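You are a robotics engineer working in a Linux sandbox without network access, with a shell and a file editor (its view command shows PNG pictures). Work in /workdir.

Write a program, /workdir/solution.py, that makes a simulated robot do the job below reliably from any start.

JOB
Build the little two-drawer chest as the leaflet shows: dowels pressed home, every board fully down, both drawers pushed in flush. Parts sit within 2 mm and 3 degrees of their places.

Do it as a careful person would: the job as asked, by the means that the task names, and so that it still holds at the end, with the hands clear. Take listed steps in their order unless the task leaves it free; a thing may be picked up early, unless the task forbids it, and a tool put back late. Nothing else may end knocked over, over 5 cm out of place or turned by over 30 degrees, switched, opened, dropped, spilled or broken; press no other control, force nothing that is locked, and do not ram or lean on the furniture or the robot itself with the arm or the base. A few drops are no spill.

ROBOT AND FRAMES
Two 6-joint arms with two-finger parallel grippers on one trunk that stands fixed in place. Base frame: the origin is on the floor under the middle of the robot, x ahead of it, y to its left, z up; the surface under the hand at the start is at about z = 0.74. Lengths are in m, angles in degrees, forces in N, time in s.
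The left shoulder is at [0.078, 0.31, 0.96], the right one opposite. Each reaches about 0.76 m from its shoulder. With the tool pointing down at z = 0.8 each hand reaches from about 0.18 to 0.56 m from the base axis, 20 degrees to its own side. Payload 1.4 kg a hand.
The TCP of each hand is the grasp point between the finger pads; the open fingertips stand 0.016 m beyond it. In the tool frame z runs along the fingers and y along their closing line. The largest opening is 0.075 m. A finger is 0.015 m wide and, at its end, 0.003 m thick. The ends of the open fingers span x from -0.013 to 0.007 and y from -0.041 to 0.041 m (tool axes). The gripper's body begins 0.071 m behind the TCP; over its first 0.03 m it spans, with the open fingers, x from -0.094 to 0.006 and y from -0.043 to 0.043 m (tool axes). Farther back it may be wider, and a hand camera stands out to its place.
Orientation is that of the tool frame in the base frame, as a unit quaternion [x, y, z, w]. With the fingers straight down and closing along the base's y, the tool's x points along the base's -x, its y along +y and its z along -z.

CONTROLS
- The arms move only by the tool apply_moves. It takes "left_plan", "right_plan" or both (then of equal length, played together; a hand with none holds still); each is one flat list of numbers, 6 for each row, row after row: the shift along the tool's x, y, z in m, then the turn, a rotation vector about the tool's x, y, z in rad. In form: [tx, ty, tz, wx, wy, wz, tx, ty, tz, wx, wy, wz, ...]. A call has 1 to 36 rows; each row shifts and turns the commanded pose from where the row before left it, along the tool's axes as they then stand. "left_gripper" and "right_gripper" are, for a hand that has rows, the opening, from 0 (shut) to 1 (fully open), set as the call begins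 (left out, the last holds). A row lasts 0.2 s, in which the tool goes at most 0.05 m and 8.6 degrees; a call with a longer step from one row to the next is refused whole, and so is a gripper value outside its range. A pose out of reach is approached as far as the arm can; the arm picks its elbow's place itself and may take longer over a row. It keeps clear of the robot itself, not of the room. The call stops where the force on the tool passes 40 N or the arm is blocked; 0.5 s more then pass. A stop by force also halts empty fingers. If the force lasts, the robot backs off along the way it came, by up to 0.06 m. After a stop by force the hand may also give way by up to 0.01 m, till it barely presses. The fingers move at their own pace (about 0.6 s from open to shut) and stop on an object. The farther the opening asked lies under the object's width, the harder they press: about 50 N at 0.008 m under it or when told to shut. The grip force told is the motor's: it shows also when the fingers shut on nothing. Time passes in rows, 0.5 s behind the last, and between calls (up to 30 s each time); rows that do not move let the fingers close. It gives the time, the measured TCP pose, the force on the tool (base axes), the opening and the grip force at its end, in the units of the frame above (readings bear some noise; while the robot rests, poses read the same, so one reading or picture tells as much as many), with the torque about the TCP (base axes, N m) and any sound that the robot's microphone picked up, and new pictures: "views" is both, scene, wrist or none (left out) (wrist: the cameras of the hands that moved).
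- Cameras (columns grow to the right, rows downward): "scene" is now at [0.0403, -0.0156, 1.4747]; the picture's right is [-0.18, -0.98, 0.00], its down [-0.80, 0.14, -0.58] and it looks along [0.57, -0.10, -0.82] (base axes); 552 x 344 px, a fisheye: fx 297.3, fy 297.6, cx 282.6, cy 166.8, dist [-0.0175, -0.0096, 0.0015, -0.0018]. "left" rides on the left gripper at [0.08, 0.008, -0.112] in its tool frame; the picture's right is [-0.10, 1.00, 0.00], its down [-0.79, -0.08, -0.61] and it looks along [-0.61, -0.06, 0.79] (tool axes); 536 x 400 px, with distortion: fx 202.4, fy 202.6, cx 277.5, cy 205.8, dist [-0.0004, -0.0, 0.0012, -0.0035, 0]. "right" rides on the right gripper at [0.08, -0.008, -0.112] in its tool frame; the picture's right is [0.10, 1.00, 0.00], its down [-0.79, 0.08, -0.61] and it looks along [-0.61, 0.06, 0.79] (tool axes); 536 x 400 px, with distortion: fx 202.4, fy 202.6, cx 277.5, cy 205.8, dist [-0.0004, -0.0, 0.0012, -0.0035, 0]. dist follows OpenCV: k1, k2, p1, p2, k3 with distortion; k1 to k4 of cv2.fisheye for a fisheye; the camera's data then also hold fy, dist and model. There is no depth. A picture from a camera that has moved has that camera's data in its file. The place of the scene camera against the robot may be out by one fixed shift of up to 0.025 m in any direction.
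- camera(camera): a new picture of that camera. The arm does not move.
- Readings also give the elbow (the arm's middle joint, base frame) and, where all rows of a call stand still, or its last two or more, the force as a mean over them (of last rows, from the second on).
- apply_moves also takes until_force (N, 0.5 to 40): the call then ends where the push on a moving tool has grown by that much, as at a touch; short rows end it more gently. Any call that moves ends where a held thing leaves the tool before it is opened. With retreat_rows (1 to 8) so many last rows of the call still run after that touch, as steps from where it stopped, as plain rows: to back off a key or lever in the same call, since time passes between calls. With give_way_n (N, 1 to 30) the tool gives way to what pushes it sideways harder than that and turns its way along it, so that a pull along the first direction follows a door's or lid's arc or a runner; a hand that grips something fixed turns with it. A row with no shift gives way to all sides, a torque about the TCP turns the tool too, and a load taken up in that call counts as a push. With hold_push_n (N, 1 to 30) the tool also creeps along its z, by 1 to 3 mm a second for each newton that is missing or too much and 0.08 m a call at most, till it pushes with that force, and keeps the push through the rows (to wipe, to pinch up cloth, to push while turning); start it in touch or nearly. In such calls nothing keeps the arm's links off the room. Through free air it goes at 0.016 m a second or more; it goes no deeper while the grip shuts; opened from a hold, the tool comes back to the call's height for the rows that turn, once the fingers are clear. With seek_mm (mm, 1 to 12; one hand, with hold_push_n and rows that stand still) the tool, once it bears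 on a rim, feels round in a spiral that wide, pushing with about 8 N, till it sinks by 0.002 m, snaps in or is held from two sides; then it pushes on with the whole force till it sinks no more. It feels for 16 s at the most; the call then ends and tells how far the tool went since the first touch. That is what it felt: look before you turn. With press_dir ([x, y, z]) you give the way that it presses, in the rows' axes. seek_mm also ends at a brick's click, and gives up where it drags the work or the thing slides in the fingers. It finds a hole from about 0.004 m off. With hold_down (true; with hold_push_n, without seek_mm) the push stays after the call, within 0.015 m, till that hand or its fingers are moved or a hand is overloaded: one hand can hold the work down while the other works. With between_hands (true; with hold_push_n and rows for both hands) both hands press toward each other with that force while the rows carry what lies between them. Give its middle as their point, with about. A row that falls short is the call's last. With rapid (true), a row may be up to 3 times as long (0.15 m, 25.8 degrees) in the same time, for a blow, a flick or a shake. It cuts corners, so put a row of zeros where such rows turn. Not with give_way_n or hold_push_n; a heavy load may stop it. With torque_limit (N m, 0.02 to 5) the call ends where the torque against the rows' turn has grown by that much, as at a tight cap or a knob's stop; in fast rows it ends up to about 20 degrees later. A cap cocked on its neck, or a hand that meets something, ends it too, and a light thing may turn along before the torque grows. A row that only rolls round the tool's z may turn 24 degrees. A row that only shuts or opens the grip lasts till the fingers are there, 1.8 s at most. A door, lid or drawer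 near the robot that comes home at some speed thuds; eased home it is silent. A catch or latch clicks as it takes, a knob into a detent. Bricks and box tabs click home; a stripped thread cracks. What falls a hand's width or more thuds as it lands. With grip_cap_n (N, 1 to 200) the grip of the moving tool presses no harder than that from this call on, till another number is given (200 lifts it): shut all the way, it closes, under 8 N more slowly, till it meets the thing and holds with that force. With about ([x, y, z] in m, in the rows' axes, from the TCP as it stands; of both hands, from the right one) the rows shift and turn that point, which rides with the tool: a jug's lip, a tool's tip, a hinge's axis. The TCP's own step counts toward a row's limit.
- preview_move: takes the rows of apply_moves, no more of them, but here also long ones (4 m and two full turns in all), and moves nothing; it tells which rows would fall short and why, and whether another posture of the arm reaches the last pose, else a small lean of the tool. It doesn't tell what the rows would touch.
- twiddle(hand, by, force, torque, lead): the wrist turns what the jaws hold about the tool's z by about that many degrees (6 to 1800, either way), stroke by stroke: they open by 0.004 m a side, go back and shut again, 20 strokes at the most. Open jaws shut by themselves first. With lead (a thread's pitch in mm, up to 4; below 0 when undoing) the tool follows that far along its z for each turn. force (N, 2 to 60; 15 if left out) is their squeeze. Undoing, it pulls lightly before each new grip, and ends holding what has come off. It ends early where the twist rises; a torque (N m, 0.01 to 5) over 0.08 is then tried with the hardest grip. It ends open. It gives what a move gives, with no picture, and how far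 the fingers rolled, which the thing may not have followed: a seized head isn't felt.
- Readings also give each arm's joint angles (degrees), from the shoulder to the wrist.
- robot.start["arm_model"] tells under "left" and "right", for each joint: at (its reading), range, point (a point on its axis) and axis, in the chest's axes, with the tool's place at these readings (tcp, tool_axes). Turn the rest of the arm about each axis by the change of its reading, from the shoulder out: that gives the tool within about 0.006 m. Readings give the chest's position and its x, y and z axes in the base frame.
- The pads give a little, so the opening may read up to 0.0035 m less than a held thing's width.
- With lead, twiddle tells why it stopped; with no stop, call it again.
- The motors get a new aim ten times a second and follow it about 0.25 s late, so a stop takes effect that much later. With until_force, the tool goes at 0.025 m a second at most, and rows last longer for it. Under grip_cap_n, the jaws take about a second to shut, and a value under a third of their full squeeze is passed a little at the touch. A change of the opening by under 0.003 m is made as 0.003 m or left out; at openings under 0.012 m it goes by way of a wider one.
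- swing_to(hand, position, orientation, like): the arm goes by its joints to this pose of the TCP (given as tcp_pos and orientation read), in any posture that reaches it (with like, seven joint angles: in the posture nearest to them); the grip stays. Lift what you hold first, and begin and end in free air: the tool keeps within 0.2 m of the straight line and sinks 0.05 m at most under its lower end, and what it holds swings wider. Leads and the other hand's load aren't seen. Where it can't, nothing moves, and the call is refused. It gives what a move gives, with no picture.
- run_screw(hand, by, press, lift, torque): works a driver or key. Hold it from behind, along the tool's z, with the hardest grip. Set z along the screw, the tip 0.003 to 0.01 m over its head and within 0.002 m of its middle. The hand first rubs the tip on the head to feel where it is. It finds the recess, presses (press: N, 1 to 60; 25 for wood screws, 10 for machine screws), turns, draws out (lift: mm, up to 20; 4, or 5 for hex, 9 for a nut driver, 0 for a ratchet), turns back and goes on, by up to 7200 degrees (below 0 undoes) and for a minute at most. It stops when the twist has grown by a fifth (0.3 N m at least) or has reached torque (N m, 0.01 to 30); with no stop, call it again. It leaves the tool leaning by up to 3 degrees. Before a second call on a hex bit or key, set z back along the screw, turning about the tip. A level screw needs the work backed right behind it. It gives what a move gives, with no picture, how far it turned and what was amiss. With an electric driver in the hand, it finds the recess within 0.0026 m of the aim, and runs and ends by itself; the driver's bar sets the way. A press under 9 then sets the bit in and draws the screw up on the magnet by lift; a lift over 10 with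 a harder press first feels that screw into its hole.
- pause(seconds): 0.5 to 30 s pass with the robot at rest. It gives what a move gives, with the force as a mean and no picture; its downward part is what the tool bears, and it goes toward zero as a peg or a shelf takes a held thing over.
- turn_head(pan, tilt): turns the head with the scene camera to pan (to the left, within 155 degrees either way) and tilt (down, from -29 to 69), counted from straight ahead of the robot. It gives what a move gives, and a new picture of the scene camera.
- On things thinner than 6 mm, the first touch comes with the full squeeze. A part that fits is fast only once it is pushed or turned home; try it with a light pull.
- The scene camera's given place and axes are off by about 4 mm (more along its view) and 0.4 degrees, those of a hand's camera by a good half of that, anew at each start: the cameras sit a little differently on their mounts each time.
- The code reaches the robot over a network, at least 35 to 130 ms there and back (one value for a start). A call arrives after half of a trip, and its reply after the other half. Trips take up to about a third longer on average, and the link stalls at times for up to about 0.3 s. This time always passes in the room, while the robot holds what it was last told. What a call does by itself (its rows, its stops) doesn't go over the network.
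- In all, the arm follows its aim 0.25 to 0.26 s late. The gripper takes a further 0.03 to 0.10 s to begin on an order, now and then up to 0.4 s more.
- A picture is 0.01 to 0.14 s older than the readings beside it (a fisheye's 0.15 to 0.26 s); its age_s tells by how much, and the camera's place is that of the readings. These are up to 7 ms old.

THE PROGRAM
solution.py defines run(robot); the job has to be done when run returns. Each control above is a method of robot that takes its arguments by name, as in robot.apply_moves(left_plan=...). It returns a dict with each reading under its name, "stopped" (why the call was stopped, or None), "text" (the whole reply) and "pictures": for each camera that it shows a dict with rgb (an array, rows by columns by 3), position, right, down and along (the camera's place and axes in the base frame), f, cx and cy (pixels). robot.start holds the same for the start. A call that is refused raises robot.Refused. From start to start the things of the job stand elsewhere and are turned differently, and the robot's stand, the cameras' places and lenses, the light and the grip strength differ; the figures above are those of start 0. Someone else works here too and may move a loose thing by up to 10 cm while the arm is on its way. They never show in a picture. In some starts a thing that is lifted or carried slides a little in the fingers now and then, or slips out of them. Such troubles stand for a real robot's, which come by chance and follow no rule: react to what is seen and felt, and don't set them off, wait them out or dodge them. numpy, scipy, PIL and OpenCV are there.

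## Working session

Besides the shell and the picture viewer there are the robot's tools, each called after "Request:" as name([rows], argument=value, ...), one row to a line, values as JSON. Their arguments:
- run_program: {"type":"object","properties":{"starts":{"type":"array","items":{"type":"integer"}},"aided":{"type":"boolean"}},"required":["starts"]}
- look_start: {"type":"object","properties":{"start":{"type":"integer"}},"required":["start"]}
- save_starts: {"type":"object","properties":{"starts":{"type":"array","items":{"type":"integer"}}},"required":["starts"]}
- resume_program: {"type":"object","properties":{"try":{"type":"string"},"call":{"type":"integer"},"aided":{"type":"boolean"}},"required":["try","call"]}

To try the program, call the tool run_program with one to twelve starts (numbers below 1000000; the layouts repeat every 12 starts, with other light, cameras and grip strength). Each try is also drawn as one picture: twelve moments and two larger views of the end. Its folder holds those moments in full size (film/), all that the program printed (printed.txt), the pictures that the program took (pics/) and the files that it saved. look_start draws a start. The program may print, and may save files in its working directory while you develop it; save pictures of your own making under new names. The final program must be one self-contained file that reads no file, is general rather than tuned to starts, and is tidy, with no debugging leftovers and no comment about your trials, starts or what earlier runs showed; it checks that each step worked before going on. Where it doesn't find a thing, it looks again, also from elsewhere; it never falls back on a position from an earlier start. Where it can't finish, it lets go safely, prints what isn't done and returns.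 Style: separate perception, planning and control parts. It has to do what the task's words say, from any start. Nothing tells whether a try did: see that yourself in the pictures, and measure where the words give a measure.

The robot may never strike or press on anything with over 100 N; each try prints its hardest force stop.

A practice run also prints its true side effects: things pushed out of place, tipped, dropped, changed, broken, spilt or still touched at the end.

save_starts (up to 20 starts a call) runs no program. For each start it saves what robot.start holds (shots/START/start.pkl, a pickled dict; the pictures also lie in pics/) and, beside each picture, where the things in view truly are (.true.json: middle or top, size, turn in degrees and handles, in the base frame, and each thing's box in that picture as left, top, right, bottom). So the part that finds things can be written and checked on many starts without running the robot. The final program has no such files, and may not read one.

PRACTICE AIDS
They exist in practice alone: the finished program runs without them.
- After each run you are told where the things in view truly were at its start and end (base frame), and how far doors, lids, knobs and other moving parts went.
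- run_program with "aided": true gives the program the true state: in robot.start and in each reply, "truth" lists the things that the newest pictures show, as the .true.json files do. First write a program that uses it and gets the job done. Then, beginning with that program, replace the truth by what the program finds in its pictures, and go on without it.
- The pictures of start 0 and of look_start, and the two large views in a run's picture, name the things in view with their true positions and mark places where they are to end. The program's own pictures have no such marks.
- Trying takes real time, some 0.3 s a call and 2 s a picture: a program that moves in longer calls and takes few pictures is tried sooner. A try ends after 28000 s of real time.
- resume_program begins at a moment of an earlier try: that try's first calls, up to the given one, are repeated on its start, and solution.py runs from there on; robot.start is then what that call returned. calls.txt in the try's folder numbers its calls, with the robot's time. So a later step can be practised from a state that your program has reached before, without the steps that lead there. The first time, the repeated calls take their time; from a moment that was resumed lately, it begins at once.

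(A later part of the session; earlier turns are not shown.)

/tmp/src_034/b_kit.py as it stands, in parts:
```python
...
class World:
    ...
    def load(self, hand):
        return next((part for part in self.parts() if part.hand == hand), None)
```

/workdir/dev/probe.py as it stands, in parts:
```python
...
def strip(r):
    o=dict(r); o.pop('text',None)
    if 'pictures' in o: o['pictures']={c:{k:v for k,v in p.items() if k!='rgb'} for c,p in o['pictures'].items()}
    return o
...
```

```bash
cd /workdir; cat src/f_search.py
```

```text
def log_colours(picture):
    """Log colours of a picture, with its white taken as zero."""
    rgb = cv2.GaussianBlur(picture.rgb, (0, 0), 0.7)
    light = rgb.mean(axis=2)
    bright = (light > np.percentile(light, 85)) & (rgb.max(axis=2) < 250)
    white = np.median(rgb[bright], axis=0) if bright.sum() > 200 else np.full(3, 240.0)
    return np.log((rgb + 6) / (white + 6)).astype(np.float32)


def find_board(picture, level):
    """The board's rough pose in the base frame, from its blue in a scene picture; or None."""
    r, g, b = cv2.split(log_colours(picture))
    blue = ((b - r > 0.22) & (b - g > 0.04) & (g - r > 0.04) & (b > -2.2)).astype(np.float32)
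    white = ((r > -0.3) & (b > -0.3)).astype(np.float32)
    x, y = np.meshgrid(np.arange(-0.2, 0.21, 0.012), np.arange(-0.378, 0.39, 0.012))
    x, y = x.ravel(), y.ravel()
    inside = (np.abs(x) < 0.18) & (np.abs(y) < 0.35)
    slab = (np.abs(y) < 0.12) & ((np.abs(x - 0.085) < 0.055) | (np.abs(x + 0.1) < 0.055))
    points = np.c_[x, y, np.where(slab, np.where(x > 0, 0.017, 0.04), 0.0)]
    wants_blue = np.where(inside, np.where(slab, -1.0, 1.0), -1.5)

    def score(places):
        turns = np.array([rot_z(a) for a in places[:, 2]])
        world = np.einsum('nij,pj->npi', turns, points) + np.c_[places[:, :2], np.full(len(places), level)][:, None]
        pixels = picture.project(world)[0]
        return picture.sample(pixels, blue) @ wants_blue + 0.5 * picture.sample(pixels, white) @ slab

    places = np.array(list(itertools.product(np.arange(0.3, 0.72, 0.03), np.arange(-0.3, 0.41, 0.03), [-0.15, 0, 0.15])))
    best = places[score(places).argmax()]
    for size in (0.012, 0.006, 0.003):
        steps = np.arange(-2, 3) * size
        places = best + np.array(list(itertools.product(steps, steps, 4 * steps)))
        scores = score(places)
        best = places[scores.argmax()]
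    return pose([best[0], best[1], level], rot_z(best[2])) if scores.max() > 0.12 * inside.sum() else None


def ramp(values, low, high):
    return np.clip((values - low) / (high - low), 0, 1)


@functools.lru_cache(4)
def likeness(picture):
    """How much each pixel looks like wood (first layer) and like a drawer's pink front (second)."""
    r, g, b = cv2.split(log_colours(picture))
    lit = ramp(r, -2.7, -2.2)
    wood = ramp(r - b, 0.15, 0.36) * ramp(g - b, 0.07, 0.2) * lit
    pink = ramp(r - g, 0.09, 0.18) * ramp((r - g) - 1.6 * (g - b), -0.03, 0.06) * ramp(g - b, -0.36, -0.24) * lit
    return np.dstack([wood, pink])


def sight(picture, points):
    """How well a picture shows each point: 0 if hidden or outside, 1 if near and in the open."""
    if picture.free is None:
        grid = np.stack(np.meshgrid(*(np.arange(0, n, 3) for n in picture.size)), axis=-1)
        depth = picture.solids.cast(picture.pose[:3, 3], picture.rays(grid))[0]
        picture.free = cv2.erode(np.minimum(depth, 9).astype(np.float32), np.ones((2, 2)))
    pixels, depth = picture.project(points)
    cells = np.clip(np.nan_to_num(pixels / 3 + 1), 0, np.array(picture.free.shape[::-1]) - 1).astype(int)
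    seen = picture.inside(pixels, 6) & (depth > 0.04) & (picture.free[cells[..., 1], cells[..., 0]] > depth - 0.002)
    return pixels, seen * np.minimum(1, picture.focal[0] * 0.0009 / np.maximum(depth, 0.01)) ** 2


def plan_view(pictures, points):
    """The likeness at a grid of points, averaged over the pictures that see them, and its weight."""
    total, weight = np.zeros(points.shape[:-1] + (2,), np.float32), np.zeros(points.shape[:-1], np.float32)
    for picture in pictures:
        pixels, seen = sight(picture, points)
        total += picture.sample(pixels, likeness(picture)) * seen[..., None]
        weight += seen
    return total / (weight[..., None] + 1e-3), weight


def stencil(boxes, angle, cell, radius):
    """A mask of rectangles (x0, x1, y0, y1 in millimetres), turned about the middle of the mask."""
    steps = np.arange(-radius, radius + 1) * cell / MM
    x, y = np.meshgrid(steps, steps, indexing='ij')
    u, v = x * np.cos(angle) + y * np.sin(angle), y * np.cos(angle) - x * np.sin(angle)
    soft = cell / MM / 2
    return np.max([ramp(np.minimum(np.minimum(u - x0, x1 - u), np.minimum(v - y0, y1 - v)), -soft, soft)
                   for x0, x1, y0, y1 in boxes], axis=0).astype(np.float32)


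def cover(values, known, mask, usual):
    """Mean of the known values under a mask, at each place; the usual value stands for the rest."""
    share = cv2.filter2D((known * (values - usual)).astype(np.float32), -1, mask / mask.sum())
    return usual + share


def peaks(scores, least, apart, count):
    """Places (turn, row, column) of the best scores, each some cells apart from the better ones."""
    best, found = scores.max(axis=0), []
    while len(found) < count and best.max() > least:
        i, j = np.unravel_index(best.argmax(), best.shape)
        found.append((scores[:, i, j].argmax(), i, j))
        best[max(i - apart, 0):i + apart + 1, max(j - apart, 0):j + apart + 1] = -np.inf
    return found


def field(cell, area):
    """A grid of points over an area (x0, x1, y0, y1) of the board's plane."""
    x, y = np.meshgrid(np.arange(*area[:2], cell), np.arange(*area[2:], cell), indexing='ij')
    return np.stack([x, y, 0 * x], axis=-1)


def resting_places(parts, cell, area):
    """A grid of points where the middle of a lying dowel could be, and which of them are open to one."""
    points = field(cell, area)
    height, closed = np.full(points.shape[:-1], -1.0), np.zeros(points.shape[:-1], bool)
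    for part in parts:
        local = apply(inverse(part.pose), points + [0, 0, part.pose[2, 3]])[..., :2]
        for lo, hi, colour in part.boxes + [box for box in part.bulk if box[2] == OTHER]:
            over = np.all((local >= lo[:2]) & (local <= hi[:2]), axis=-1)
            height = np.where(over, np.maximum(height, part.pose[2, 3] + hi[2]), height)
            closed |= over & (part.name == 'drawer')
    points[..., 2] = np.maximum(height, TABLE * MM) + 0.0045
    return points, (height > -0.5) & (height < 0.045) & ~closed


def drawer_evidence(picture, area):
    """Rays of a picture that reach the board's level in the area, and what their pixels look like."""
    pixels = np.stack(np.meshgrid(*(np.arange(0, n, 2) for n in picture.size)), axis=-1).reshape(-1, 2)
    points = picture.on_level(pixels, 0.002)
    near = np.all((points[:, :2] > np.array(area[0::2]) - [0, 0.1]) & (points[:, :2] < np.array(area[1::2]) + 0.1), axis=1)
    pixels = pixels[near & (sight(picture, points)[1] > 0)]
    return picture.pose[:3, 3], picture.rays(pixels), likeness(picture)[pixels[:, 1], pixels[:, 0]]


def drawer_match(evidence, places):
    """How well a drawer at each place (x, y, turn) explains the wood and pink pixels."""
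    eye, rays, like = evidence
    c, s = np.cos(places[:, 2:]), np.sin(places[:, 2:])
    dx, dy = eye[0] - places[:, :1], eye[1] - places[:, 1:2]
    start = [c * dx + s * dy + 0.06, c * dy - s * dx, eye[2]]
    slope = [1 / (v + 1e-9) for v in (c * rays[:, 0] + s * rays[:, 1], c * rays[:, 1] - s * rays[:, 0], rays[:, 2])]

    def meet(*box):
        ends = [[(box[2 * i + j] * MM - start[i]) * slope[i] for j in (0, 1)] for i in range(3)]
        enter = [np.minimum(*pair) for pair in ends]
        first = np.maximum(np.maximum(enter[0], enter[1]), enter[2])
        last = np.minimum(np.minimum(np.maximum(*ends[0]), np.maximum(*ends[1])), np.maximum(*ends[2]))
        return np.where(first < last, first, np.inf), first > enter[2]

    front, (body, through_wall) = meet(0, 8, -55, 55, 0, 73)[0], meet(8, 119, -50, 50, 0, 63)
    pink = np.isfinite(front) & ~(through_wall & (body < front))
    wood = np.isfinite(body) & ~pink
    return pink @ (2 * like[:, 1] + 0.2 * like[:, 0] - 0.6) + wood @ (like[:, 0] + 0.2 * like[:, 1] - 0.45)


def spot_drawer(picture, area):
    """The pose at which a drawer best explains what the known things do not; or None."""
    eye, rays, like = drawer_evidence(picture, area)
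    spots = (eye + rays * (0.04 - eye[2]) / rays[:, 2:])[:, :2]
    middles = field(0.014, area).reshape(-1, 3)[:, :2]
    filled = np.array([like[np.abs(spots - middle).max(axis=1) < 0.04].sum() for middle in middles])
    middles = middles[np.argsort(-filled)[:80]]
    near = np.abs(spots[:, None] - middles).max(axis=2).min(axis=1) < 0.11
    places = np.array([[x, y, a] for x, y in middles for a in np.arange(0, 360, 15) * DEG])
    for size in (0.006, 0.004, 0.002, 0):
        scores = np.concatenate([drawer_match((eye, rays[near], like[near]), batch)
                                 for batch in np.array_split(places, len(places) // 60 + 1)])
        best = places[np.argsort(-scores)[:8]]
        places = np.repeat(best, 25, axis=0) + np.random.default_rng(0).normal(size=(200, 3)) * [size, size, 14 * size]
        places = np.vstack([best, places])
    return pose([*best[0, :2], 0], rot_z(best[0, 2])) @ pose([-0.06, 0, 0]) if scores.max() > 60 else None


def spot_dowels(pictures, parts, area):
    """Poses at which a dowel may stand in the holder or lie on one of the parts or on the table."""
    found = []
    for x, y in HOLDER_HOLES:
        shaft = np.array([[[x, y, z] for z in (19, 22, 25, 28, 30)]]) * MM
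        like, weight = plan_view(pictures, shaft)
        if weight.min() > 0.1 and like[..., 0].mean() > 0.5:
            found.append(pose((x * MM, y * MM, 0.018)))
    cell, angles = 0.0015, np.arange(0, 180, 12) * DEG
    points, open_ = resting_places(parts, cell, area)
    like, weight = plan_view(pictures, points)
    known = (weight > 0.05) & open_
    ring = [(-13, 13, 8, 11), (-13, 13, -11, -8), (19, 23, -5, 5), (-23, -19, -5, 5)]
    scores = np.array([cover(like[..., 0], known, stencil([(-13, 13, -2.5, 2.5)], angle, cell, 16), 0.2)
                       - 0.7 * cover(like[..., 0], known, stencil(ring, angle, cell, 16), 0.1) for angle in angles])
    return found + [pose(points[i, j], rot_z(angles[k]) @ rot_y(np.pi / 2)) for k, i, j in peaks(scores, 0.36, 4, 16)]


def stands_out(picture, dowel):
    """Whether a picture shows wood within the outline of a dowel, and something else all round it."""
    pixels, depth = picture.project(apply(dowel.pose, dowel.rounds[0][0]))
    shape = np.zeros(picture.rgb.shape[:2], np.uint8)
    cv2.fillConvexPoly(shape, cv2.convexHull(np.round(16 * pixels).astype(np.int32)), 1, shift=4)
    away = cv2.distanceTransform(1 - shape, cv2.DIST_L2, 3) * depth.mean() / picture.focal[0]
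    wood, shares = likeness(picture)[..., 0], []
    for area, inner in ((shape > 0, True), ((away > 0.002) & (away < 0.0045), False)):
        rows, columns = np.nonzero(area)
        if len(rows) < 12:
            return False
        hit, box, _ = picture.solids.cast(picture.pose[:3, 3], picture.rays(np.c_[columns, rows]))
        telling = hit > depth.mean() - 0.004 if inner else ~np.isin(picture.solids.colour[box], (WOOD, PINK))
        if telling.mean() < 0.4:
            return False
        shares.append(wood[rows, columns][telling].mean())
    return shares[0] > 0.5 and shares[1] < 0.22


def confirm(picture, part, others):
    """Fits a newly spotted part to one picture, and tells if its outline is there."""
    place, cov = picture.pose, picture.cov
    picture.cov = spread(0.1, 0.1, 0.1, 0.03, 0.03, 0.03)
    seen = refine([picture], [part], [part], others + picture.blockers)
    picture.pose, picture.cov = place, cov
    return bool(seen) and picture.counts[part][1] >= 8


def track_down(picture, part, others, places, doubt, share=0.5):
    """The pose, near one of some places, at which a picture shows most of a part's outline; None unless that is well over a share of it."""
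    best = 5, None
    for place in places:
        twin = part.at(place)
        twin.doubt(doubt)
        if confirm(picture, twin, others):
            looked, found = picture.counts[twin]
            best = max(best, (found - share * looked, twin.pose), key=lambda option: option[0])
    return best[1]


def spot_fingers(picture, width, at):
    """How far the open fingers stand from their expected pose in the camera's frame; or None."""
    view = copy.copy(picture)
    view.pose, view.cov = np.eye(4), spread(0.01, 0.01, 0.01, 0.001, 0.001, 0.001)
    tips = make_fingertips(width, at)
    tips.cov = spread(2.5, 2, 2.5, 0.2, 0.2, 0.2)
    body = Part('body', HAND_BOXES[:1], at=at, edges=False)
    return step_between(at, tips.pose) if refine([view], [tips], [tips], [body]) else None
```

```bash
cd /workdir; python3 - <<'E'
import pickle,collections,re
R=pickle.load(open('/tmp/picks.pkl','rb'))
print(sorted(collections.Counter(round(r[7]*2)/2 for r in R).items()))
import glob
for r in R:
    if 5.3<=r[7]<7.0 or 9<r[7]<28.5:
        L=[l for l in open(f'/workdir/runs/{r[0]}/log.txt') if l.startswith('[') and r[1]<int(l[1:].split()[0])<r[1]+25 and ('TROUBLE' in l)]
        print(r[:9],[l.strip()[:70] for l in L[:1]])
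E
grep -h "left the tool\|slipped" runs/02[789]*/log.txt runs/03*/log.txt | grep TROUBLE | wc -l; grep -c "left the tool" runs/02[789]*/log.txt runs/03*/log.txt | grep -v ":0"
```

```text
[(0.0, 26), (6.0, 15), (6.5, 329), (7.0, 4), (28.5, 22), (29.0, 65)]
('027_start72', 107, 'r', 'T', -1.4, 14, -16, 6.6, 2) []
('027_start72', 134, 'l', 'F', -0.2, 0, 10, 6.6, 0) []
('027_start72', 214, 'r', 'T', -2.2, 4, 29, 6.6, 2) []
('027_start72', 236, 'r', 'F', -0.2, 2, 12, 6.6, 5) []
('027_start72', 292, 'l', 'F', -0.7, 1, 15, 6.6, 1) []
('027_start73', 80, 'l', 'F', -0.2, 2, 6, 6.5, 1) []
('027_start73', 141, 'l', 'T', -0.5, 9, 2, 6.5, 1) []
('027_start73', 158, 'l', 'F', -0.2, 2, 5, 6.5, 2) []
('027_start73', 225, 'r', 'F', -5.1, 0, 17, 6.6, 4) []
('027_start73', 240, 'r', 'F', -0.2, 1, 10, 6.5, 1) []
('027_start73', 297, 'r', 'F', -0.2, 1, 9, 6.5, 1) []
('027_start73', 352, 'r', 'F', -0.6, 2, 15, 6.5, 1) ['[369 767s] TROUBLE left hand out of reach, approached as far as the ar']
('027_start76', 61, 'l', 'T', -0.5, 1, 31, 6.5, 2) []
('027_start76', 80, 'r', 'F', -0.2, 1, 9, 6.5, 1) []
('027_start76', 147, 'r', 'F', -0.2, 3, 8, 6.5, 10) []
('027_start76', 221, 'r', 'F', -0.2, 2, 9, 6.5, 1) []
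('027_start76', 271, 'r', 'T', -0.9, 8, 44, 6.7, 1) []
('027_start76', 292, 'r', 'F', -0.2, 1, 9, 6.5, 0) []
('027_start76', 358, 'r', 'F', -0.2, 4, 9, 6.5, 1) []
('027_start76', 484, 'l', 'T', -2.5, 30, 42, 6.1, 4) []
('027_start76', 595, 'r', 'F', -0.2, 1, 9, 6.5, 1) []
('027_start78', 78, 'r', 'T', -0.8, 0, 28, 6.5, 2) []
('027_start78', 97, 'l', 'F', -0.2, 3, 9, 6.5, 1) []
('027_start78', 160, 'r', 'F', -0.2, 9, 7, 6.5, 4) []
('027_start78', 225, 'r', 'T', -0.8, 35, 5, 6.5, 6) []
('027_start78', 253, 'l', 'F', -0.2, 2, 8, 6.5, 2) []
('027_start78', 316, 'r', 'T', -1.6, 7, 42, 6.5, 3) []
('027_start78', 331, 'r', 'F', -0.2, 7, 7, 6.5, 0) []
('027_start78', 420, 'r', 'T', -3.0, 58, 22, 6.5, 5) []
('027_start78', 481, 'l', 'F', -0.2, 2, 10, 6.5, 4) []
('027_start82', 91, 'r', 'F', -0.2, 3, 9, 6.5, 3) []
('027_start82', 138, 'r', 'F', -0.2, 2, 8, 6.5, 0) []
('027_start82', 217, 'r', 'F', -0.2, 3, 9, 6.5, 2) []
('027_start82', 362, 'r', 'T', -1.8, 31, 51, 6.5, 7) []
('027_start83', 79, 'r', 'F', -0.7, 0, 17, 6.4, 0) []
('027_start83', 141, 'r', 'T', -0.7, 16, 15, 6.4, 5) []
('027_start83', 157, 'r', 'F', -0.2, 1, 8, 6.4, 1) []
('027_start83', 205, 'r', 'T', -2.2, 70, 31, 28.4, 1) []
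('027_start83', 226, 'l', 'F', -0.3, 2, 9, 6.4, 1) []
('027_start83', 287, 'l', 'F', -0.2, 0, 10, 6.4, 0) []
('027_start83', 361, 'r', 'T', -2.3, 56, 13, 6.4, 5) []
('029_start84', 68, 'r', 'F', -0.5, 1, 8, 6.4, 4) []
('029_start84', 113, 'r', 'T', -1.1, 15, -20, 6.7, 1) []
('029_start84', 131, 'l', 'F', -0.2, 2, 11, 6.4, 0) []
('029_start84', 205, 'l', 'T', -1.7, 2, 27, 6.4, 0) []
('029_start84', 293, 'l', 'F', -0.2, 3, 12, 6.4, 6) []
('029_start84', 397, 'r', 'T', -2.2, 70, 10, 6.4, 8) []
('029_start84', 489, 'r', 'F', -0.2, 2, 13, 6.4, 0) []
('029_start85', 91, 'l', 'F', -0.2, 3, 5, 6.5, 1) []
('029_start85', 163, 'l', 'T', -0.6, 10, 3, 6.5, 1) []
('029_start85', 186, 'l', 'F', -0.2, 1, 6, 6.5, 3) []
('029_start85', 247, 'r', 'F', -0.2, 1, 9, 6.5, 2) []
('029_start85', 327, 'r', 'F', -0.6, 0, 15, 6.5, 3) []
('029_start85', 431, 'r', 'T', -2.2, 30, 46, 6.5, 8) []
('029_start85', 488, 'r', 'F', -0.9, 1, 7, 6.5, 1) []
('029_start86', 111, 'l', 'T', -0.2, 5, 3, 6.8, 43) []
('029_start86', 133, 'r', 'F', -0.2, 1, 5, 6.5, 2) []
('029_start86', 208, 'l', 'T', -2.6, 64, 10, 6.5, 4) []
('029_start86', 229, 'r', 'F', -0.2, 0, 7, 6.5, 2) []
('029_start86', 311, 'r', 'F', -0.2, 0, 7, 6.5, 2) []
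('029_start86', 468, 'r', 'T', -2.6, 39, 48, 6.5, 8) []
('029_start86', 499, 'r', 'F', -0.2, 1, 7, 6.5, 4) []
('029_start86', 567, 'l', 'T', -3.3, 61, 44, 6.5, 9) []
('029_start86', 592, 'r', 'F', -0.2, 2, 7, 6.5, 2) []
('029_start87', 68, 'r', 'F', -0.6, 6, 17, 6.4, 1) []
('029_start87', 156, 'r', 'T', -0.7, 16, 12, 6.0, 19) []
('029_start87', 178, 'l', 'F', -0.2, 2, 11, 6.4, 1) []
('029_start87', 220, 'r', 'T', -0.8, 12, 20, 6.4, 3) []
('029_start87', 237, 'r', 'F', -0.2, 5, 9, 6.4, 2) []
('029_start87', 285, 'r', 'T', -0.9, 5, 40, 6.4, 3) []
('029_start87', 302, 'r', 'F', -0.2, 6, 9, 6.4, 2) []
('029_start87', 403, 'r', 'F', -0.2, 7, 7, 6.4, 2) []
('029_start88', 71, 'r', 'F', -0.2, 1, 8, 6.5, 1) []
('029_start88', 136, 'r', 'F', -0.2, 1, 9, 6.5, 5) []
('029_start88', 223, 'r', 'F', -0.2, 1, 8, 6.5, 6) []
('029_start88', 270, 'r', 'T', -2.8, 27, 38, 6.5, 5) []
('029_start88', 289, 'r', 'F', -0.2, 1, 9, 6.5, 1) []
('029_start88', 371, 'r', 'F', -0.4, 1, 9, 6.5, 0) []
('029_start88', 485, 'l', 'T', -3.2, 62, 45, 6.5, 5) []
('029_start88', 501, 'r', 'F', -0.3, 1, 9, 6.5, 1) []
('029_start89', 109, 'l', 'F', -0.2, 1, 9, 6.5, 1) []
('029_start89', 189, 'r', 'F', -0.2, 4, 8, 6.5, 2) []
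('029_start89', 263, 'r', 'F', -0.2, 1, 9, 6.5, 1) []
('029_start89', 373, 'r', 'T', -2.5, 61, 10, 6.5, 7) []
('029_start89', 549, 'r', 'F', -1.4, 0, 8, 6.5, 2) []
('029_start91', 70, 'l', 'T', -0.4, 16, 5, 6.5, 3) []
('029_start91', 86, 'l', 'F', -0.2, 3, 10, 6.5, 2) []
('029_start91', 143, 'l', 'T', -0.7, 0, 38, 6.5, 1) []
('029_start91', 168, 'r', 'F', -0.2, 2, 11, 6.5, 1) []
('029_start91', 245, 'r', 'F', -0.2, 1, 8, 6.5, 1) []
('029_start91', 310, 'r', 'T', -1.8, 70, 13, 28.4, 4) []
('029_start91', 360, 'r', 'F', -0.2, 3, 8, 6.5, 0) []
('029_start91', 409, 'r', 'F', -0.2, 1, 9, 6.5, 1) []
('029_start91', 483, 'r', 'F', -0.2, 3, 9, 6.5, 5) []
('029_start92', 68, 'r', 'F', -0.5, 1, 7, 6.5, 5) []
('029_start92', 143, 'l', 'F', -0.2, 0, 5, 6.5, 0) []
('029_start92', 206, 'l', 'F', -0.2, 1, 6, 6.5, 0) []
('029_start92', 313, 'l', 'F', -0.2, 1, 5, 6.5, 2) ['[330 633s] TROUBLE left hand out of reach, approached as far as the ar']
('029_start92', 360, 'r', 'T', -6.9, 3, 22, 6.2, 4) []
('029_start92', 379, 'l', 'F', -0.2, 2, 11, 6.5, 2) []
('029_start92', 442, 'r', 'T', -3.2, 58, 9, 6.5, 8) []
('029_start92', 460, 'r', 'F', -0.2, 1, 6, 6.5, 2) []
('029_start93', 85, 'l', 'T', -0.6, 23, 3, 6.4, 0) []
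('029_start93', 104, 'l', 'F', -0.2, 0, 7, 6.4, 2) []
('029_start93', 149, 'l', 'T', -1.0, 1, 1, 6.6, 2) []
('029_start93', 167, 'l', 'F', -0.2, 1, 0, 6.4, 4) []
('029_start93', 220, 'r', 'T', -1.6, 28, 49, 6.4, 2) []
('029_start93', 258, 'r', 'F', -0.2, 4, 10, 6.4, 0) []
('029_start93', 329, 'r', 'F', -0.2, 1, 11, 6.4, 0) []
('029_start93', 395, 'r', 'F', -0.2, 0, 10, 6.6, 5) []
('029_start93', 454, 'r', 'F', -0.2, 2, -1, 6.4, 2) []
('029_start94', 89, 'r', 'F', -0.2, 3, 8, 6.5, 1) []
('029_start94', 142, 'r', 'F', -0.2, 2, 8, 6.5, 0) []
('029_start94', 233, 'r', 'F', -0.2, 2, 9, 6.5, 5) []
('029_start94', 439, 'r', 'T', -1.7, 30, 51, 6.2, 7) []
('029_start95', 82, 'r', 'F', -0.6, 0, 16, 6.4, 2) []
('029_start95', 154, 'r', 'T', -0.7, 1, 4, 6.7, 5) []
('029_start95', 173, 'r', 'F', -0.2, 1, 8, 6.4, 1) []
('029_start95', 231, 'r', 'T', -1.9, 26, 25, 6.4, 8) []
('029_start95', 256, 'r', 'F', -0.2, 2, 8, 6.4, 0) []
('029_start95', 320, 'r', 'T', -1.6, 2, 23, 6.2, 6) []
('029_start95', 434, 'l', 'F', -0.2, 1, 10, 6.2, 3) []
('029_start95', 576, 'r', 'T', -2.9, 44, 51, 6.2, 4) ['[598 1136s] TROUBLE the left fingers have missed their hold']
('030_start100', 75, 'l', 'T', -0.8, 1, 35, 6.6, 2) []
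('030_start100', 94, 'r', 'F', -0.6, 1, 16, 6.6, 0) []
('030_start100', 162, 'r', 'F', -0.6, 4, 17, 6.6, 2) []
('030_start100', 237, 'r', 'F', -0.6, 1, 16, 6.6, 0) []
('030_start100', 403, 'r', 'F', -1.3, 0, 17, 6.6, 1) []
('030_start100', 454, 'r', 'F', -0.2, 0, 8, 6.6, 0) []
('030_start100', 520, 'l', 'T', -2.5, 30, 42, 6.6, 3) []
('030_start100', 538, 'r', 'F', -0.2, 1, 8, 6.6, 3) []
('030_start100', 601, 'l', 'T', -1.9, 16, 45, 5.9, 2) ['[604 1253s] TROUBLE stopped in row 19 (left hand): the held thing left']
('030_start100', 624, 'r', 'T', -2.4, 3, 47, 6.6, 0) []
('030_start100', 640, 'r', 'F', -0.2, 1, 8, 6.6, 0) []
('030_start101', 141, 'r', 'F', -0.3, 2, 8, 6.5, 0) []
('030_start101', 221, 'r', 'F', -0.6, 3, 18, 6.4, 3) []
('030_start101', 297, 'r', 'F', -0.2, 3, 9, 6.4, 0) []
('030_start101', 370, 'r', 'T', -2.9, 67, 47, 6.5, 2) []
('030_start101', 389, 'r', 'F', -0.2, 3, 7, 6.5, 0) []
('030_start101', 473, 'r', 'T', -1.1, 3, 27, 6.5, 0) []
('030_start102', 110, 'l', 'F', -0.2, 2, 11, 6.4, 2) []
('030_start102', 161, 'r', 'T', -0.9, 2, 41, 6.4, 2) []
('030_start102', 179, 'l', 'F', -0.2, 0, 9, 6.4, 2) []
('030_start102', 231, 'r', 'T', -0.7, 2, 28, 6.4, 2) []
('030_start102', 247, 'r', 'F', -0.2, 8, 7, 6.4, 3) []
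('030_start102', 287, 'r', 'T', -1.6, 40, 5, 6.4, 3) []
('030_start102', 308, 'l', 'F', -0.2, 0, 2, 6.4, 2) []
('030_start102', 406, 'l', 'F', -0.2, 0, 10, 6.4, 1) []
('030_start102', 486, 'r', 'T', -1.4, 7, 42, 6.4, 38) []
('030_start102', 503, 'r', 'F', -0.2, 8, 9, 6.4, 2) []
('030_start103', 70, 'l', 'T', -0.8, 1, 39, 6.5, 1) []
('030_start103', 96, 'r', 'F', -0.2, 2, 10, 6.5, 0) []
('030_start103', 144, 'l', 'T', -0.5, 14, 14, 6.8, 12) []
('030_start103', 162, 'r', 'F', -0.6, 3, 19, 6.5, 1) []
('030_start103', 363, 'r', 'F', -0.2, 2, 11, 6.5, 2) []
('030_start103', 420, 'r', 'F', -0.6, 2, 18, 6.5, 1) []
('030_start103', 571, 'r', 'F', -0.2, 4, 11, 6.5, 1) []
('030_start103', 645, 'l', 'T', -1.4, 1, 53, 6.5, 2) []
('030_start103', 669, 'r', 'F', -0.2, 1, 11, 6.5, 1) []
('030_start104', 92, 'r', 'F', -0.6, 1, 15, 6.5, 2) []
('030_start104', 140, 'r', 'T', -0.1, 1, 1, 6.7, 4) []
('030_start104', 157, 'l', 'F', -0.2, 1, 10, 6.5, 2) []
('030_start104', 219, 'r', 'F', -0.2, 2, -3, 6.5, 1) []
('030_start104', 279, 'r', 'T', -3.1, 51, 46, 6.5, 2) []
('030_start104', 297, 'l', 'F', -0.2, 0, 8, 6.5, 5) []
('030_start104', 384, 'l', 'F', -0.2, 0, 9, 6.5, 3) []
('030_start104', 469, 'l', 'F', -0.2, 1, 11, 6.5, 1) []
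('030_start105', 75, 'r', 'T', -0.7, 3, -1, 6.5, 0) []
('030_start105', 92, 'l', 'F', -0.2, 0, 8, 6.5, 1) []
('030_start105', 155, 'l', 'F', -0.2, 1, 8, 6.5, 2) []
('030_start105', 219, 'r', 'F', -0.2, 2, 10, 6.5, 0) []
('030_start105', 292, 'r', 'F', -0.2, 1, 10, 6.5, 2) []
('030_start105', 381, 'r', 'F', -0.2, 1, 9, 6.5, 1) []
('030_start105', 459, 'r', 'F', -0.6, 1, 19, 6.5, 1) []
('030_start106', 86, 'r', 'F', -0.2, 3, 8, 6.7, 0) []
('030_start106', 145, 'r', 'F', -0.2, 3, 8, 6.3, 1) []
('030_start106', 335, 'r', 'T', -1.1, 14, 45, 6.3, 2) []
('030_start107', 67, 'r', 'F', -0.7, 1, 16, 6.5, 1) []
('030_start107', 129, 'r', 'T', -0.6, 1, 4, 6.5, 1) []
('030_start107', 223, 'l', 'F', -0.2, 1, 11, 6.5, 1) []
('030_start107', 262, 'r', 'T', -2.0, 28, 23, 6.5, 4) []
('030_start107', 356, 'l', 'F', -0.2, 1, 10, 6.5, 2) []
('030_start107', 486, 'r', 'T', -1.8, 24, 52, 6.5, 5) []
('030_start107', 506, 'l', 'F', -0.2, 1, 12, 6.5, 2) []
('030_start96', 65, 'r', 'F', -0.3, 1, 8, 6.4, 0) []
('030_start96', 138, 'l', 'F', -0.2, 2, 9, 6.4, 3) []
('030_start96', 198, 'l', 'F', -0.2, 1, 6, 6.4, 1) []
('030_start96', 290, 'l', 'F', -0.2, 0, 7, 6.4, 2) []
('030_start96', 361, 'l', 'F', -0.2, 1, 6, 6.4, 0) []
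('030_start97', 150, 'l', 'F', -0.2, 1, -3, 6.5, 1) []
('030_start97', 230, 'l', 'F', -0.2, 2, 6, 6.5, 1) []
('030_start97', 283, 'l', 'T', -0.6, 3, 0, 6.5, 1) []
('030_start97', 299, 'r', 'F', -0.2, 0, 11, 6.5, 2) []
('030_start97', 367, 'r', 'F', -0.2, 1, 11, 6.5, 5) []
('030_start97', 426, 'r', 'F', -0.6, 0, 15, 6.5, 1) []
('030_start98', 99, 'l', 'T', -0.2, 5, 4, 6.5, 3) []
('030_start98', 117, 'r', 'F', -0.2, 0, 6, 6.5, 1) []
('030_start98', 172, 'l', 'T', -2.4, 55, 14, 6.5, 4) []
('030_start98', 190, 'r', 'F', -0.2, 1, 7, 6.5, 1) []
('030_start98', 325, 'r', 'F', -0.2, 1, 6, 6.5, 0) []
('030_start98', 430, 'r', 'T', -3.2, 52, 47, 6.2, 2) []
('030_start98', 446, 'r', 'F', -0.6, 0, 15, 6.5, 1) []
('030_start98', 524, 'r', 'F', -0.6, 4, 14, 6.5, 2) []
('030_start99', 126, 'r', 'T', -0.5, 21, 12, 6.4, 2) []
('030_start99', 145, 'l', 'F', -0.2, 0, 10, 6.4, 1) []
('030_start99', 197, 'l', 'T', -0.8, 2, 31, 6.4, 1) []
('030_start99', 212, 'l', 'F', -0.2, 0, 12, 6.4, 1) []
('030_start99', 266, 'r', 'T', -0.8, 6, 30, 6.4, 1) []
('030_start99', 290, 'l', 'F', -0.2, 2, 11, 6.4, 1) []
('030_start99', 372, 'r', 'F', -0.2, 3, 10, 6.4, 2) []
('030_start99', 466, 'r', 'F', -0.2, 7, 11, 6.4, 1) []
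('032_start108', 136, 'r', 'T', -1.0, 16, -24, 6.6, 1) []
('032_start108', 159, 'l', 'F', -0.2, 2, 10, 6.6, 4) []
('032_start108', 259, 'l', 'F', -0.2, 1, 9, 6.6, 1) []
('032_start108', 334, 'l', 'F', -0.2, 2, 8, 6.6, 0) []
('032_start108', 404, 'r', 'T', -3.4, 71, 6, 6.6, 9) []
('032_start109', 76, 'l', 'T', -1.8, 9, -1, 6.5, 0) []
('032_start109', 163, 'l', 'F', -0.2, 1, 4, 6.5, 2) []
('032_start109', 315, 'l', 'F', -0.2, 0, 7, 6.5, 0) []
('032_start109', 395, 'r', 'F', -0.6, 0, 15, 6.5, 0) []
('032_start109', 550, 'r', 'F', -2.4, 1, 9, 6.4, 2) []
('032_start109', 632, 'l', 'F', -0.2, 3, -3, 6.5, 1) []
('032_start109', 797, 'r', 'T', -1.2, 13, 48, 6.5, 1) []
('032_start109', 813, 'r', 'F', -0.2, 1, 10, 6.4, 2) []
('032_start110', 78, 'l', 'T', -0.9, 1, -10, 6.7, 1) []
('032_start110', 102, 'r', 'F', -0.2, 1, 6, 6.5, 2) []
('032_start110', 197, 'l', 'T', -2.8, 55, 15, 6.5, 0) []
('032_start110', 216, 'r', 'F', -0.2, 1, 7, 6.5, 0) []
('032_start110', 425, 'r', 'F', -0.2, 0, 6, 6.5, 2) []
('032_start110', 637, 'r', 'T', -2.8, 24, 50, 6.5, 2) []
('032_start110', 652, 'r', 'F', -0.2, 1, 8, 6.5, 0) []
('032_start111', 108, 'l', 'T', -0.9, 1, 32, 6.7, 1) []
('032_start111', 125, 'l', 'F', -0.2, 1, 11, 6.7, 1) []
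('032_start111', 200, 'l', 'F', -0.2, 0, 3, 6.3, 1) []
('032_start111', 250, 'r', 'T', -1.1, 5, 19, 6.3, 3) []
('032_start111', 275, 'r', 'F', -0.3, 8, 9, 6.7, 3) []
('032_start111', 328, 'l', 'T', -2.3, 3, 14, 6.7, 2) []
('032_start111', 490, 'r', 'F', -0.2, 8, 7, 6.7, 4) []
('033_start108', 177, 'r', 'T', -0.9, 16, -19, 6.6, 7) []
('033_start108', 196, 'l', 'F', -0.2, 2, 12, 6.2, 2) []
('033_start108', 250, 'r', 'T', -1.9, 13, 4, 6.6, 4) []
('033_start108', 267, 'l', 'F', -0.2, 3, 11, 6.6, 1) []
('033_start108', 409, 'l', 'F', -0.2, 2, 11, 6.6, 0) []
('033_start108', 528, 'l', 'F', -0.2, 1, 5, 6.6, 2) []
('033_start108', 635, 'r', 'F', -0.2, 1, 7, 6.6, 1) []
('033_start110', 100, 'l', 'T', -0.7, 3, -10, 6.5, 2) []
('033_start110', 130, 'r', 'F', -0.2, 2, 6, 6.5, 1) []
('033_start110', 191, 'l', 'T', -2.6, 55, 27, 6.5, 3) []
('033_start110', 323, 'r', 'F', -0.2, 0, 10, 6.5, 1) []
('033_start110', 498, 'l', 'T', -1.7, 5, 46, 6.3, 1) []
('033_start110', 528, 'r', 'F', -0.2, 1, 7, 6.5, 1) []
('033_start110', 749, 'r', 'T', -1.6, 10, 49, 6.3, 1) []
('033_start113', 94, 'l', 'F', -0.2, 0, 10, 6.3, 0) []
('033_start113', 197, 'r', 'F', -0.2, 0, 9, 6.3, 3) []
('033_start113', 310, 'r', 'F', -0.4, 4, 11, 6.6, 2) []
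('033_start113', 426, 'r', 'F', -0.6, 0, 18, 6.3, 1) []
('033_start113', 514, 'r', 'F', -0.6, 4, 18, 6.3, 1) []
('034_start114', 91, 'r', 'T', -0.8, 5, 27, 6.4, 5) []
('034_start114', 107, 'r', 'F', -0.2, 7, 9, 6.4, 0) []
('034_start114', 158, 'r', 'T', -1.1, 1, 41, 6.4, 4) []
('034_start114', 173, 'r', 'F', -0.2, 8, 7, 6.4, 0) []
('034_start114', 245, 'l', 'F', -0.2, 1, 7, 6.6, 1) []
('034_start114', 312, 'l', 'T', -2.1, 15, -1, 6.6, 4) []
('034_start114', 327, 'l', 'F', -0.2, 0, 11, 6.4, 0) []
('034_start114', 418, 'r', 'T', -1.6, 7, -5, 6.6, 0) []
('034_start114', 440, 'l', 'F', -0.2, 0, 11, 6.4, 2) []
('034_start114', 490, 'r', 'T', -3.5, 59, 14, 6.4, 2) ['[493 1008s] TROUBLE stopped in row 9 (right hand): the held thing left']
('034_start115', 65, 'l', 'T', -0.9, 13, -3, 6.7, 4) []
('034_start115', 81, 'l', 'F', -0.2, 2, 11, 6.4, 2) []
('034_start115', 141, 'l', 'T', -0.9, 10, 39, 6.4, 3) []
('034_start115', 210, 'l', 'T', -1.7, 36, 46, 6.2, 5) []
('034_start115', 230, 'r', 'F', -0.2, 2, 10, 6.4, 0) []
('034_start115', 343, 'r', 'F', -0.4, 3, 11, 6.4, 1) []
('034_start115', 423, 'r', 'F', -0.2, 2, 10, 6.4, 0) []
('034_start115', 542, 'r', 'F', -0.2, 0, 11, 6.4, 0) []
('034_start116', 99, 'r', 'F', -0.2, 2, 7, 6.4, 1) []
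('034_start116', 150, 'r', 'T', -0.5, 1, -12, 6.7, 2) []
('034_start116', 168, 'l', 'F', -0.2, 0, 9, 6.4, 0) []
('034_start116', 212, 'r', 'T', -3.0, 2, 30, 6.4, 1) []
('034_start116', 230, 'l', 'F', -0.2, 1, 8, 6.4, 1) []
('034_start116', 313, 'r', 'T', -4.4, 2, 37, 6.4, 0) []
('034_start116', 343, 'l', 'F', -0.2, 1, 11, 6.4, 0) []
('034_start116', 443, 'l', 'F', -0.2, 0, 11, 6.4, 1) []
('034_start116', 492, 'r', 'T', -2.2, 62, 27, 6.4, 10) []
('034_start116', 507, 'r', 'F', -0.2, 0, 7, 6.4, 1) []
('034_start117', 70, 'r', 'T', -0.7, 2, -2, 6.4, 0) []
('034_start117', 89, 'l', 'F', -0.2, 1, 8, 6.4, 2) []
('034_start117', 147, 'r', 'T', -0.8, 8, 3, 6.4, 1) []
('034_start117', 165, 'l', 'F', -0.2, 1, 8, 6.4, 0) []
('034_start117', 230, 'r', 'F', -0.2, 0, 12, 6.4, 1) []
('034_start117', 313, 'r', 'F', -0.2, 1, 10, 6.8, 7) []
('034_start117', 392, 'r', 'F', -0.2, 1, 11, 6.4, 1) []
('034_start117', 465, 'r', 'T', -2.2, 37, 51, 6.4, 2) []
('034_start117', 493, 'r', 'F', -0.2, 1, 12, 6.4, 0) []
('034_start118', 114, 'r', 'F', -0.2, 3, 9, 6.4, 2) []
('034_start118', 166, 'r', 'F', -0.2, 3, 8, 6.4, 0) []
('034_start118', 230, 'r', 'T', -1.9, 4, 24, 6.2, 2) []
('034_start118', 432, 'r', 'T', -0.9, 14, 45, 6.5, 3) []
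('034_start119', 77, 'r', 'F', -0.6, 0, 17, 6.5, 2) []
('034_start119', 177, 'r', 'F', -0.2, 0, 8, 6.4, 3) []
('034_start119', 268, 'l', 'F', -0.2, 0, 12, 6.5, 2) []
('034_start119', 343, 'l', 'F', -0.2, 0, 10, 6.5, 1) []
('034_start119', 439, 'l', 'F', -0.2, 1, 11, 6.5, 4) []
('034_start119', 680, 'r', 'T', -2.1, 30, 51, 6.5, 5) []
('034_start120', 146, 'r', 'T', -0.7, 15, -21, 6.3, 3) []
('034_start120', 163, 'l', 'F', -0.2, 1, 12, 6.5, 1) []
('034_start120', 207, 'r', 'T', -2.2, 0, 5, 6.7, 2) []
('034_start120', 227, 'l', 'F', -0.2, 2, 11, 6.5, 1) []
('034_start120', 334, 'l', 'F', -0.2, 4, 8, 6.5, 2) []
('034_start120', 414, 'l', 'F', -0.2, 1, 8, 6.5, 1) []
('034_start120', 515, 'r', 'F', -0.2, 3, 10, 6.3, 1) []
('034_start121', 109, 'l', 'T', -1.7, 5, 0, 6.7, 37) []
('034_start121', 129, 'l', 'F', -0.2, 2, 6, 6.7, 0) []
('034_start121', 218, 'l', 'F', -0.2, 1, -2, 6.7, 1) []
('034_start121', 302, 'r', 'F', -0.6, 0, 15, 6.7, 1) []
('034_start121', 376, 'r', 'F', -0.2, 1, 11, 6.7, 3) []
('034_start121', 451, 'l', 'T', -0.9, 23, -2, 6.7, 1) []
('034_start121', 472, 'r', 'F', -0.2, 2, 11, 6.7, 2) []
('034_start121', 574, 'r', 'T', -3.4, 68, 54, 6.7, 10) []
('034_start121', 594, 'r', 'F', -0.6, 0, 19, 6.7, 1) []
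('034_start122', 96, 'l', 'T', -0.9, 8, -11, 6.6, 3) []
('034_start122', 113, 'r', 'F', -0.2, 1, 5, 6.4, 1) []
('034_start122', 172, 'l', 'T', -2.7, 55, 16, 6.6, 4) []
('034_start122', 191, 'r', 'F', -0.6, 0, 14, 6.4, 1) []
('034_start122', 258, 'r', 'T', -2.3, 68, 9, 28.4, 2) []
('034_start122', 280, 'r', 'F', -0.6, 1, 15, 6.4, 1) []
('034_start122', 394, 'r', 'F', -0.6, 1, 15, 6.4, 1) []
('034_start122', 501, 'r', 'F', -0.6, 0, 14, 6.4, 0) []
('034_start123', 94, 'r', 'F', -0.6, 5, 17, 6.2, 1) []
('034_start123', 165, 'r', 'T', -0.9, 5, 20, 6.2, 0) []
('034_start123', 181, 'l', 'F', -0.2, 2, 11, 6.6, 3) []
('034_start123', 251, 'l', 'F', -0.2, 0, 9, 6.6, 1) []
('034_start123', 294, 'r', 'T', -0.7, 6, 20, 6.7, 9) []
('034_start123', 309, 'r', 'F', -0.2, 5, 9, 6.4, 1) []
('034_start123', 360, 'l', 'T', -1.8, 2, 9, 6.6, 1) []
('034_start123', 455, 'r', 'F', -0.2, 7, 10, 6.6, 2) []
('034_start124', 77, 'l', 'T', -0.6, 1, 32, 6.5, 1) []
('034_start124', 95, 'r', 'F', -0.2, 1, 8, 6.5, 1) []
('034_start124', 173, 'r', 'F', -0.2, 2, 7, 6.5, 0) []
('034_start124', 226, 'l', 'T', -2.9, 1, 30, 6.3, 2) []
('034_start124', 244, 'r', 'F', -0.2, 1, 8, 6.5, 1) []
('034_start124', 359, 'r', 'F', -0.2, 2, 9, 6.5, 3) []
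('034_start124', 427, 'r', 'T', -1.6, 19, 38, 5.8, 3) []
('034_start124', 444, 'r', 'F', -0.2, 1, 9, 6.5, 2) []
('034_start124', 544, 'l', 'T', -3.4, 21, 50, 6.5, 0) []
('034_start124', 573, 'r', 'F', -0.2, 1, 8, 6.5, 4) []
('034_start125', 124, 'l', 'F', -0.2, 2, 8, 6.5, 6) []
('034_start125', 201, 'r', 'F', -0.2, 2, 9, 6.5, 1) []
('034_start125', 274, 'r', 'F', -0.2, 2, 10, 6.5, 0) []
('034_start125', 362, 'r', 'F', -0.2, 3, 9, 6.5, 12) []
7
runs/029_start84/log.txt:2
runs/029_start88/log.txt:2
runs/030_start100/log.txt:2
runs/030_start107/log.txt:2
runs/030_start97/log.txt:4
runs/034_start114/log.txt:2
```

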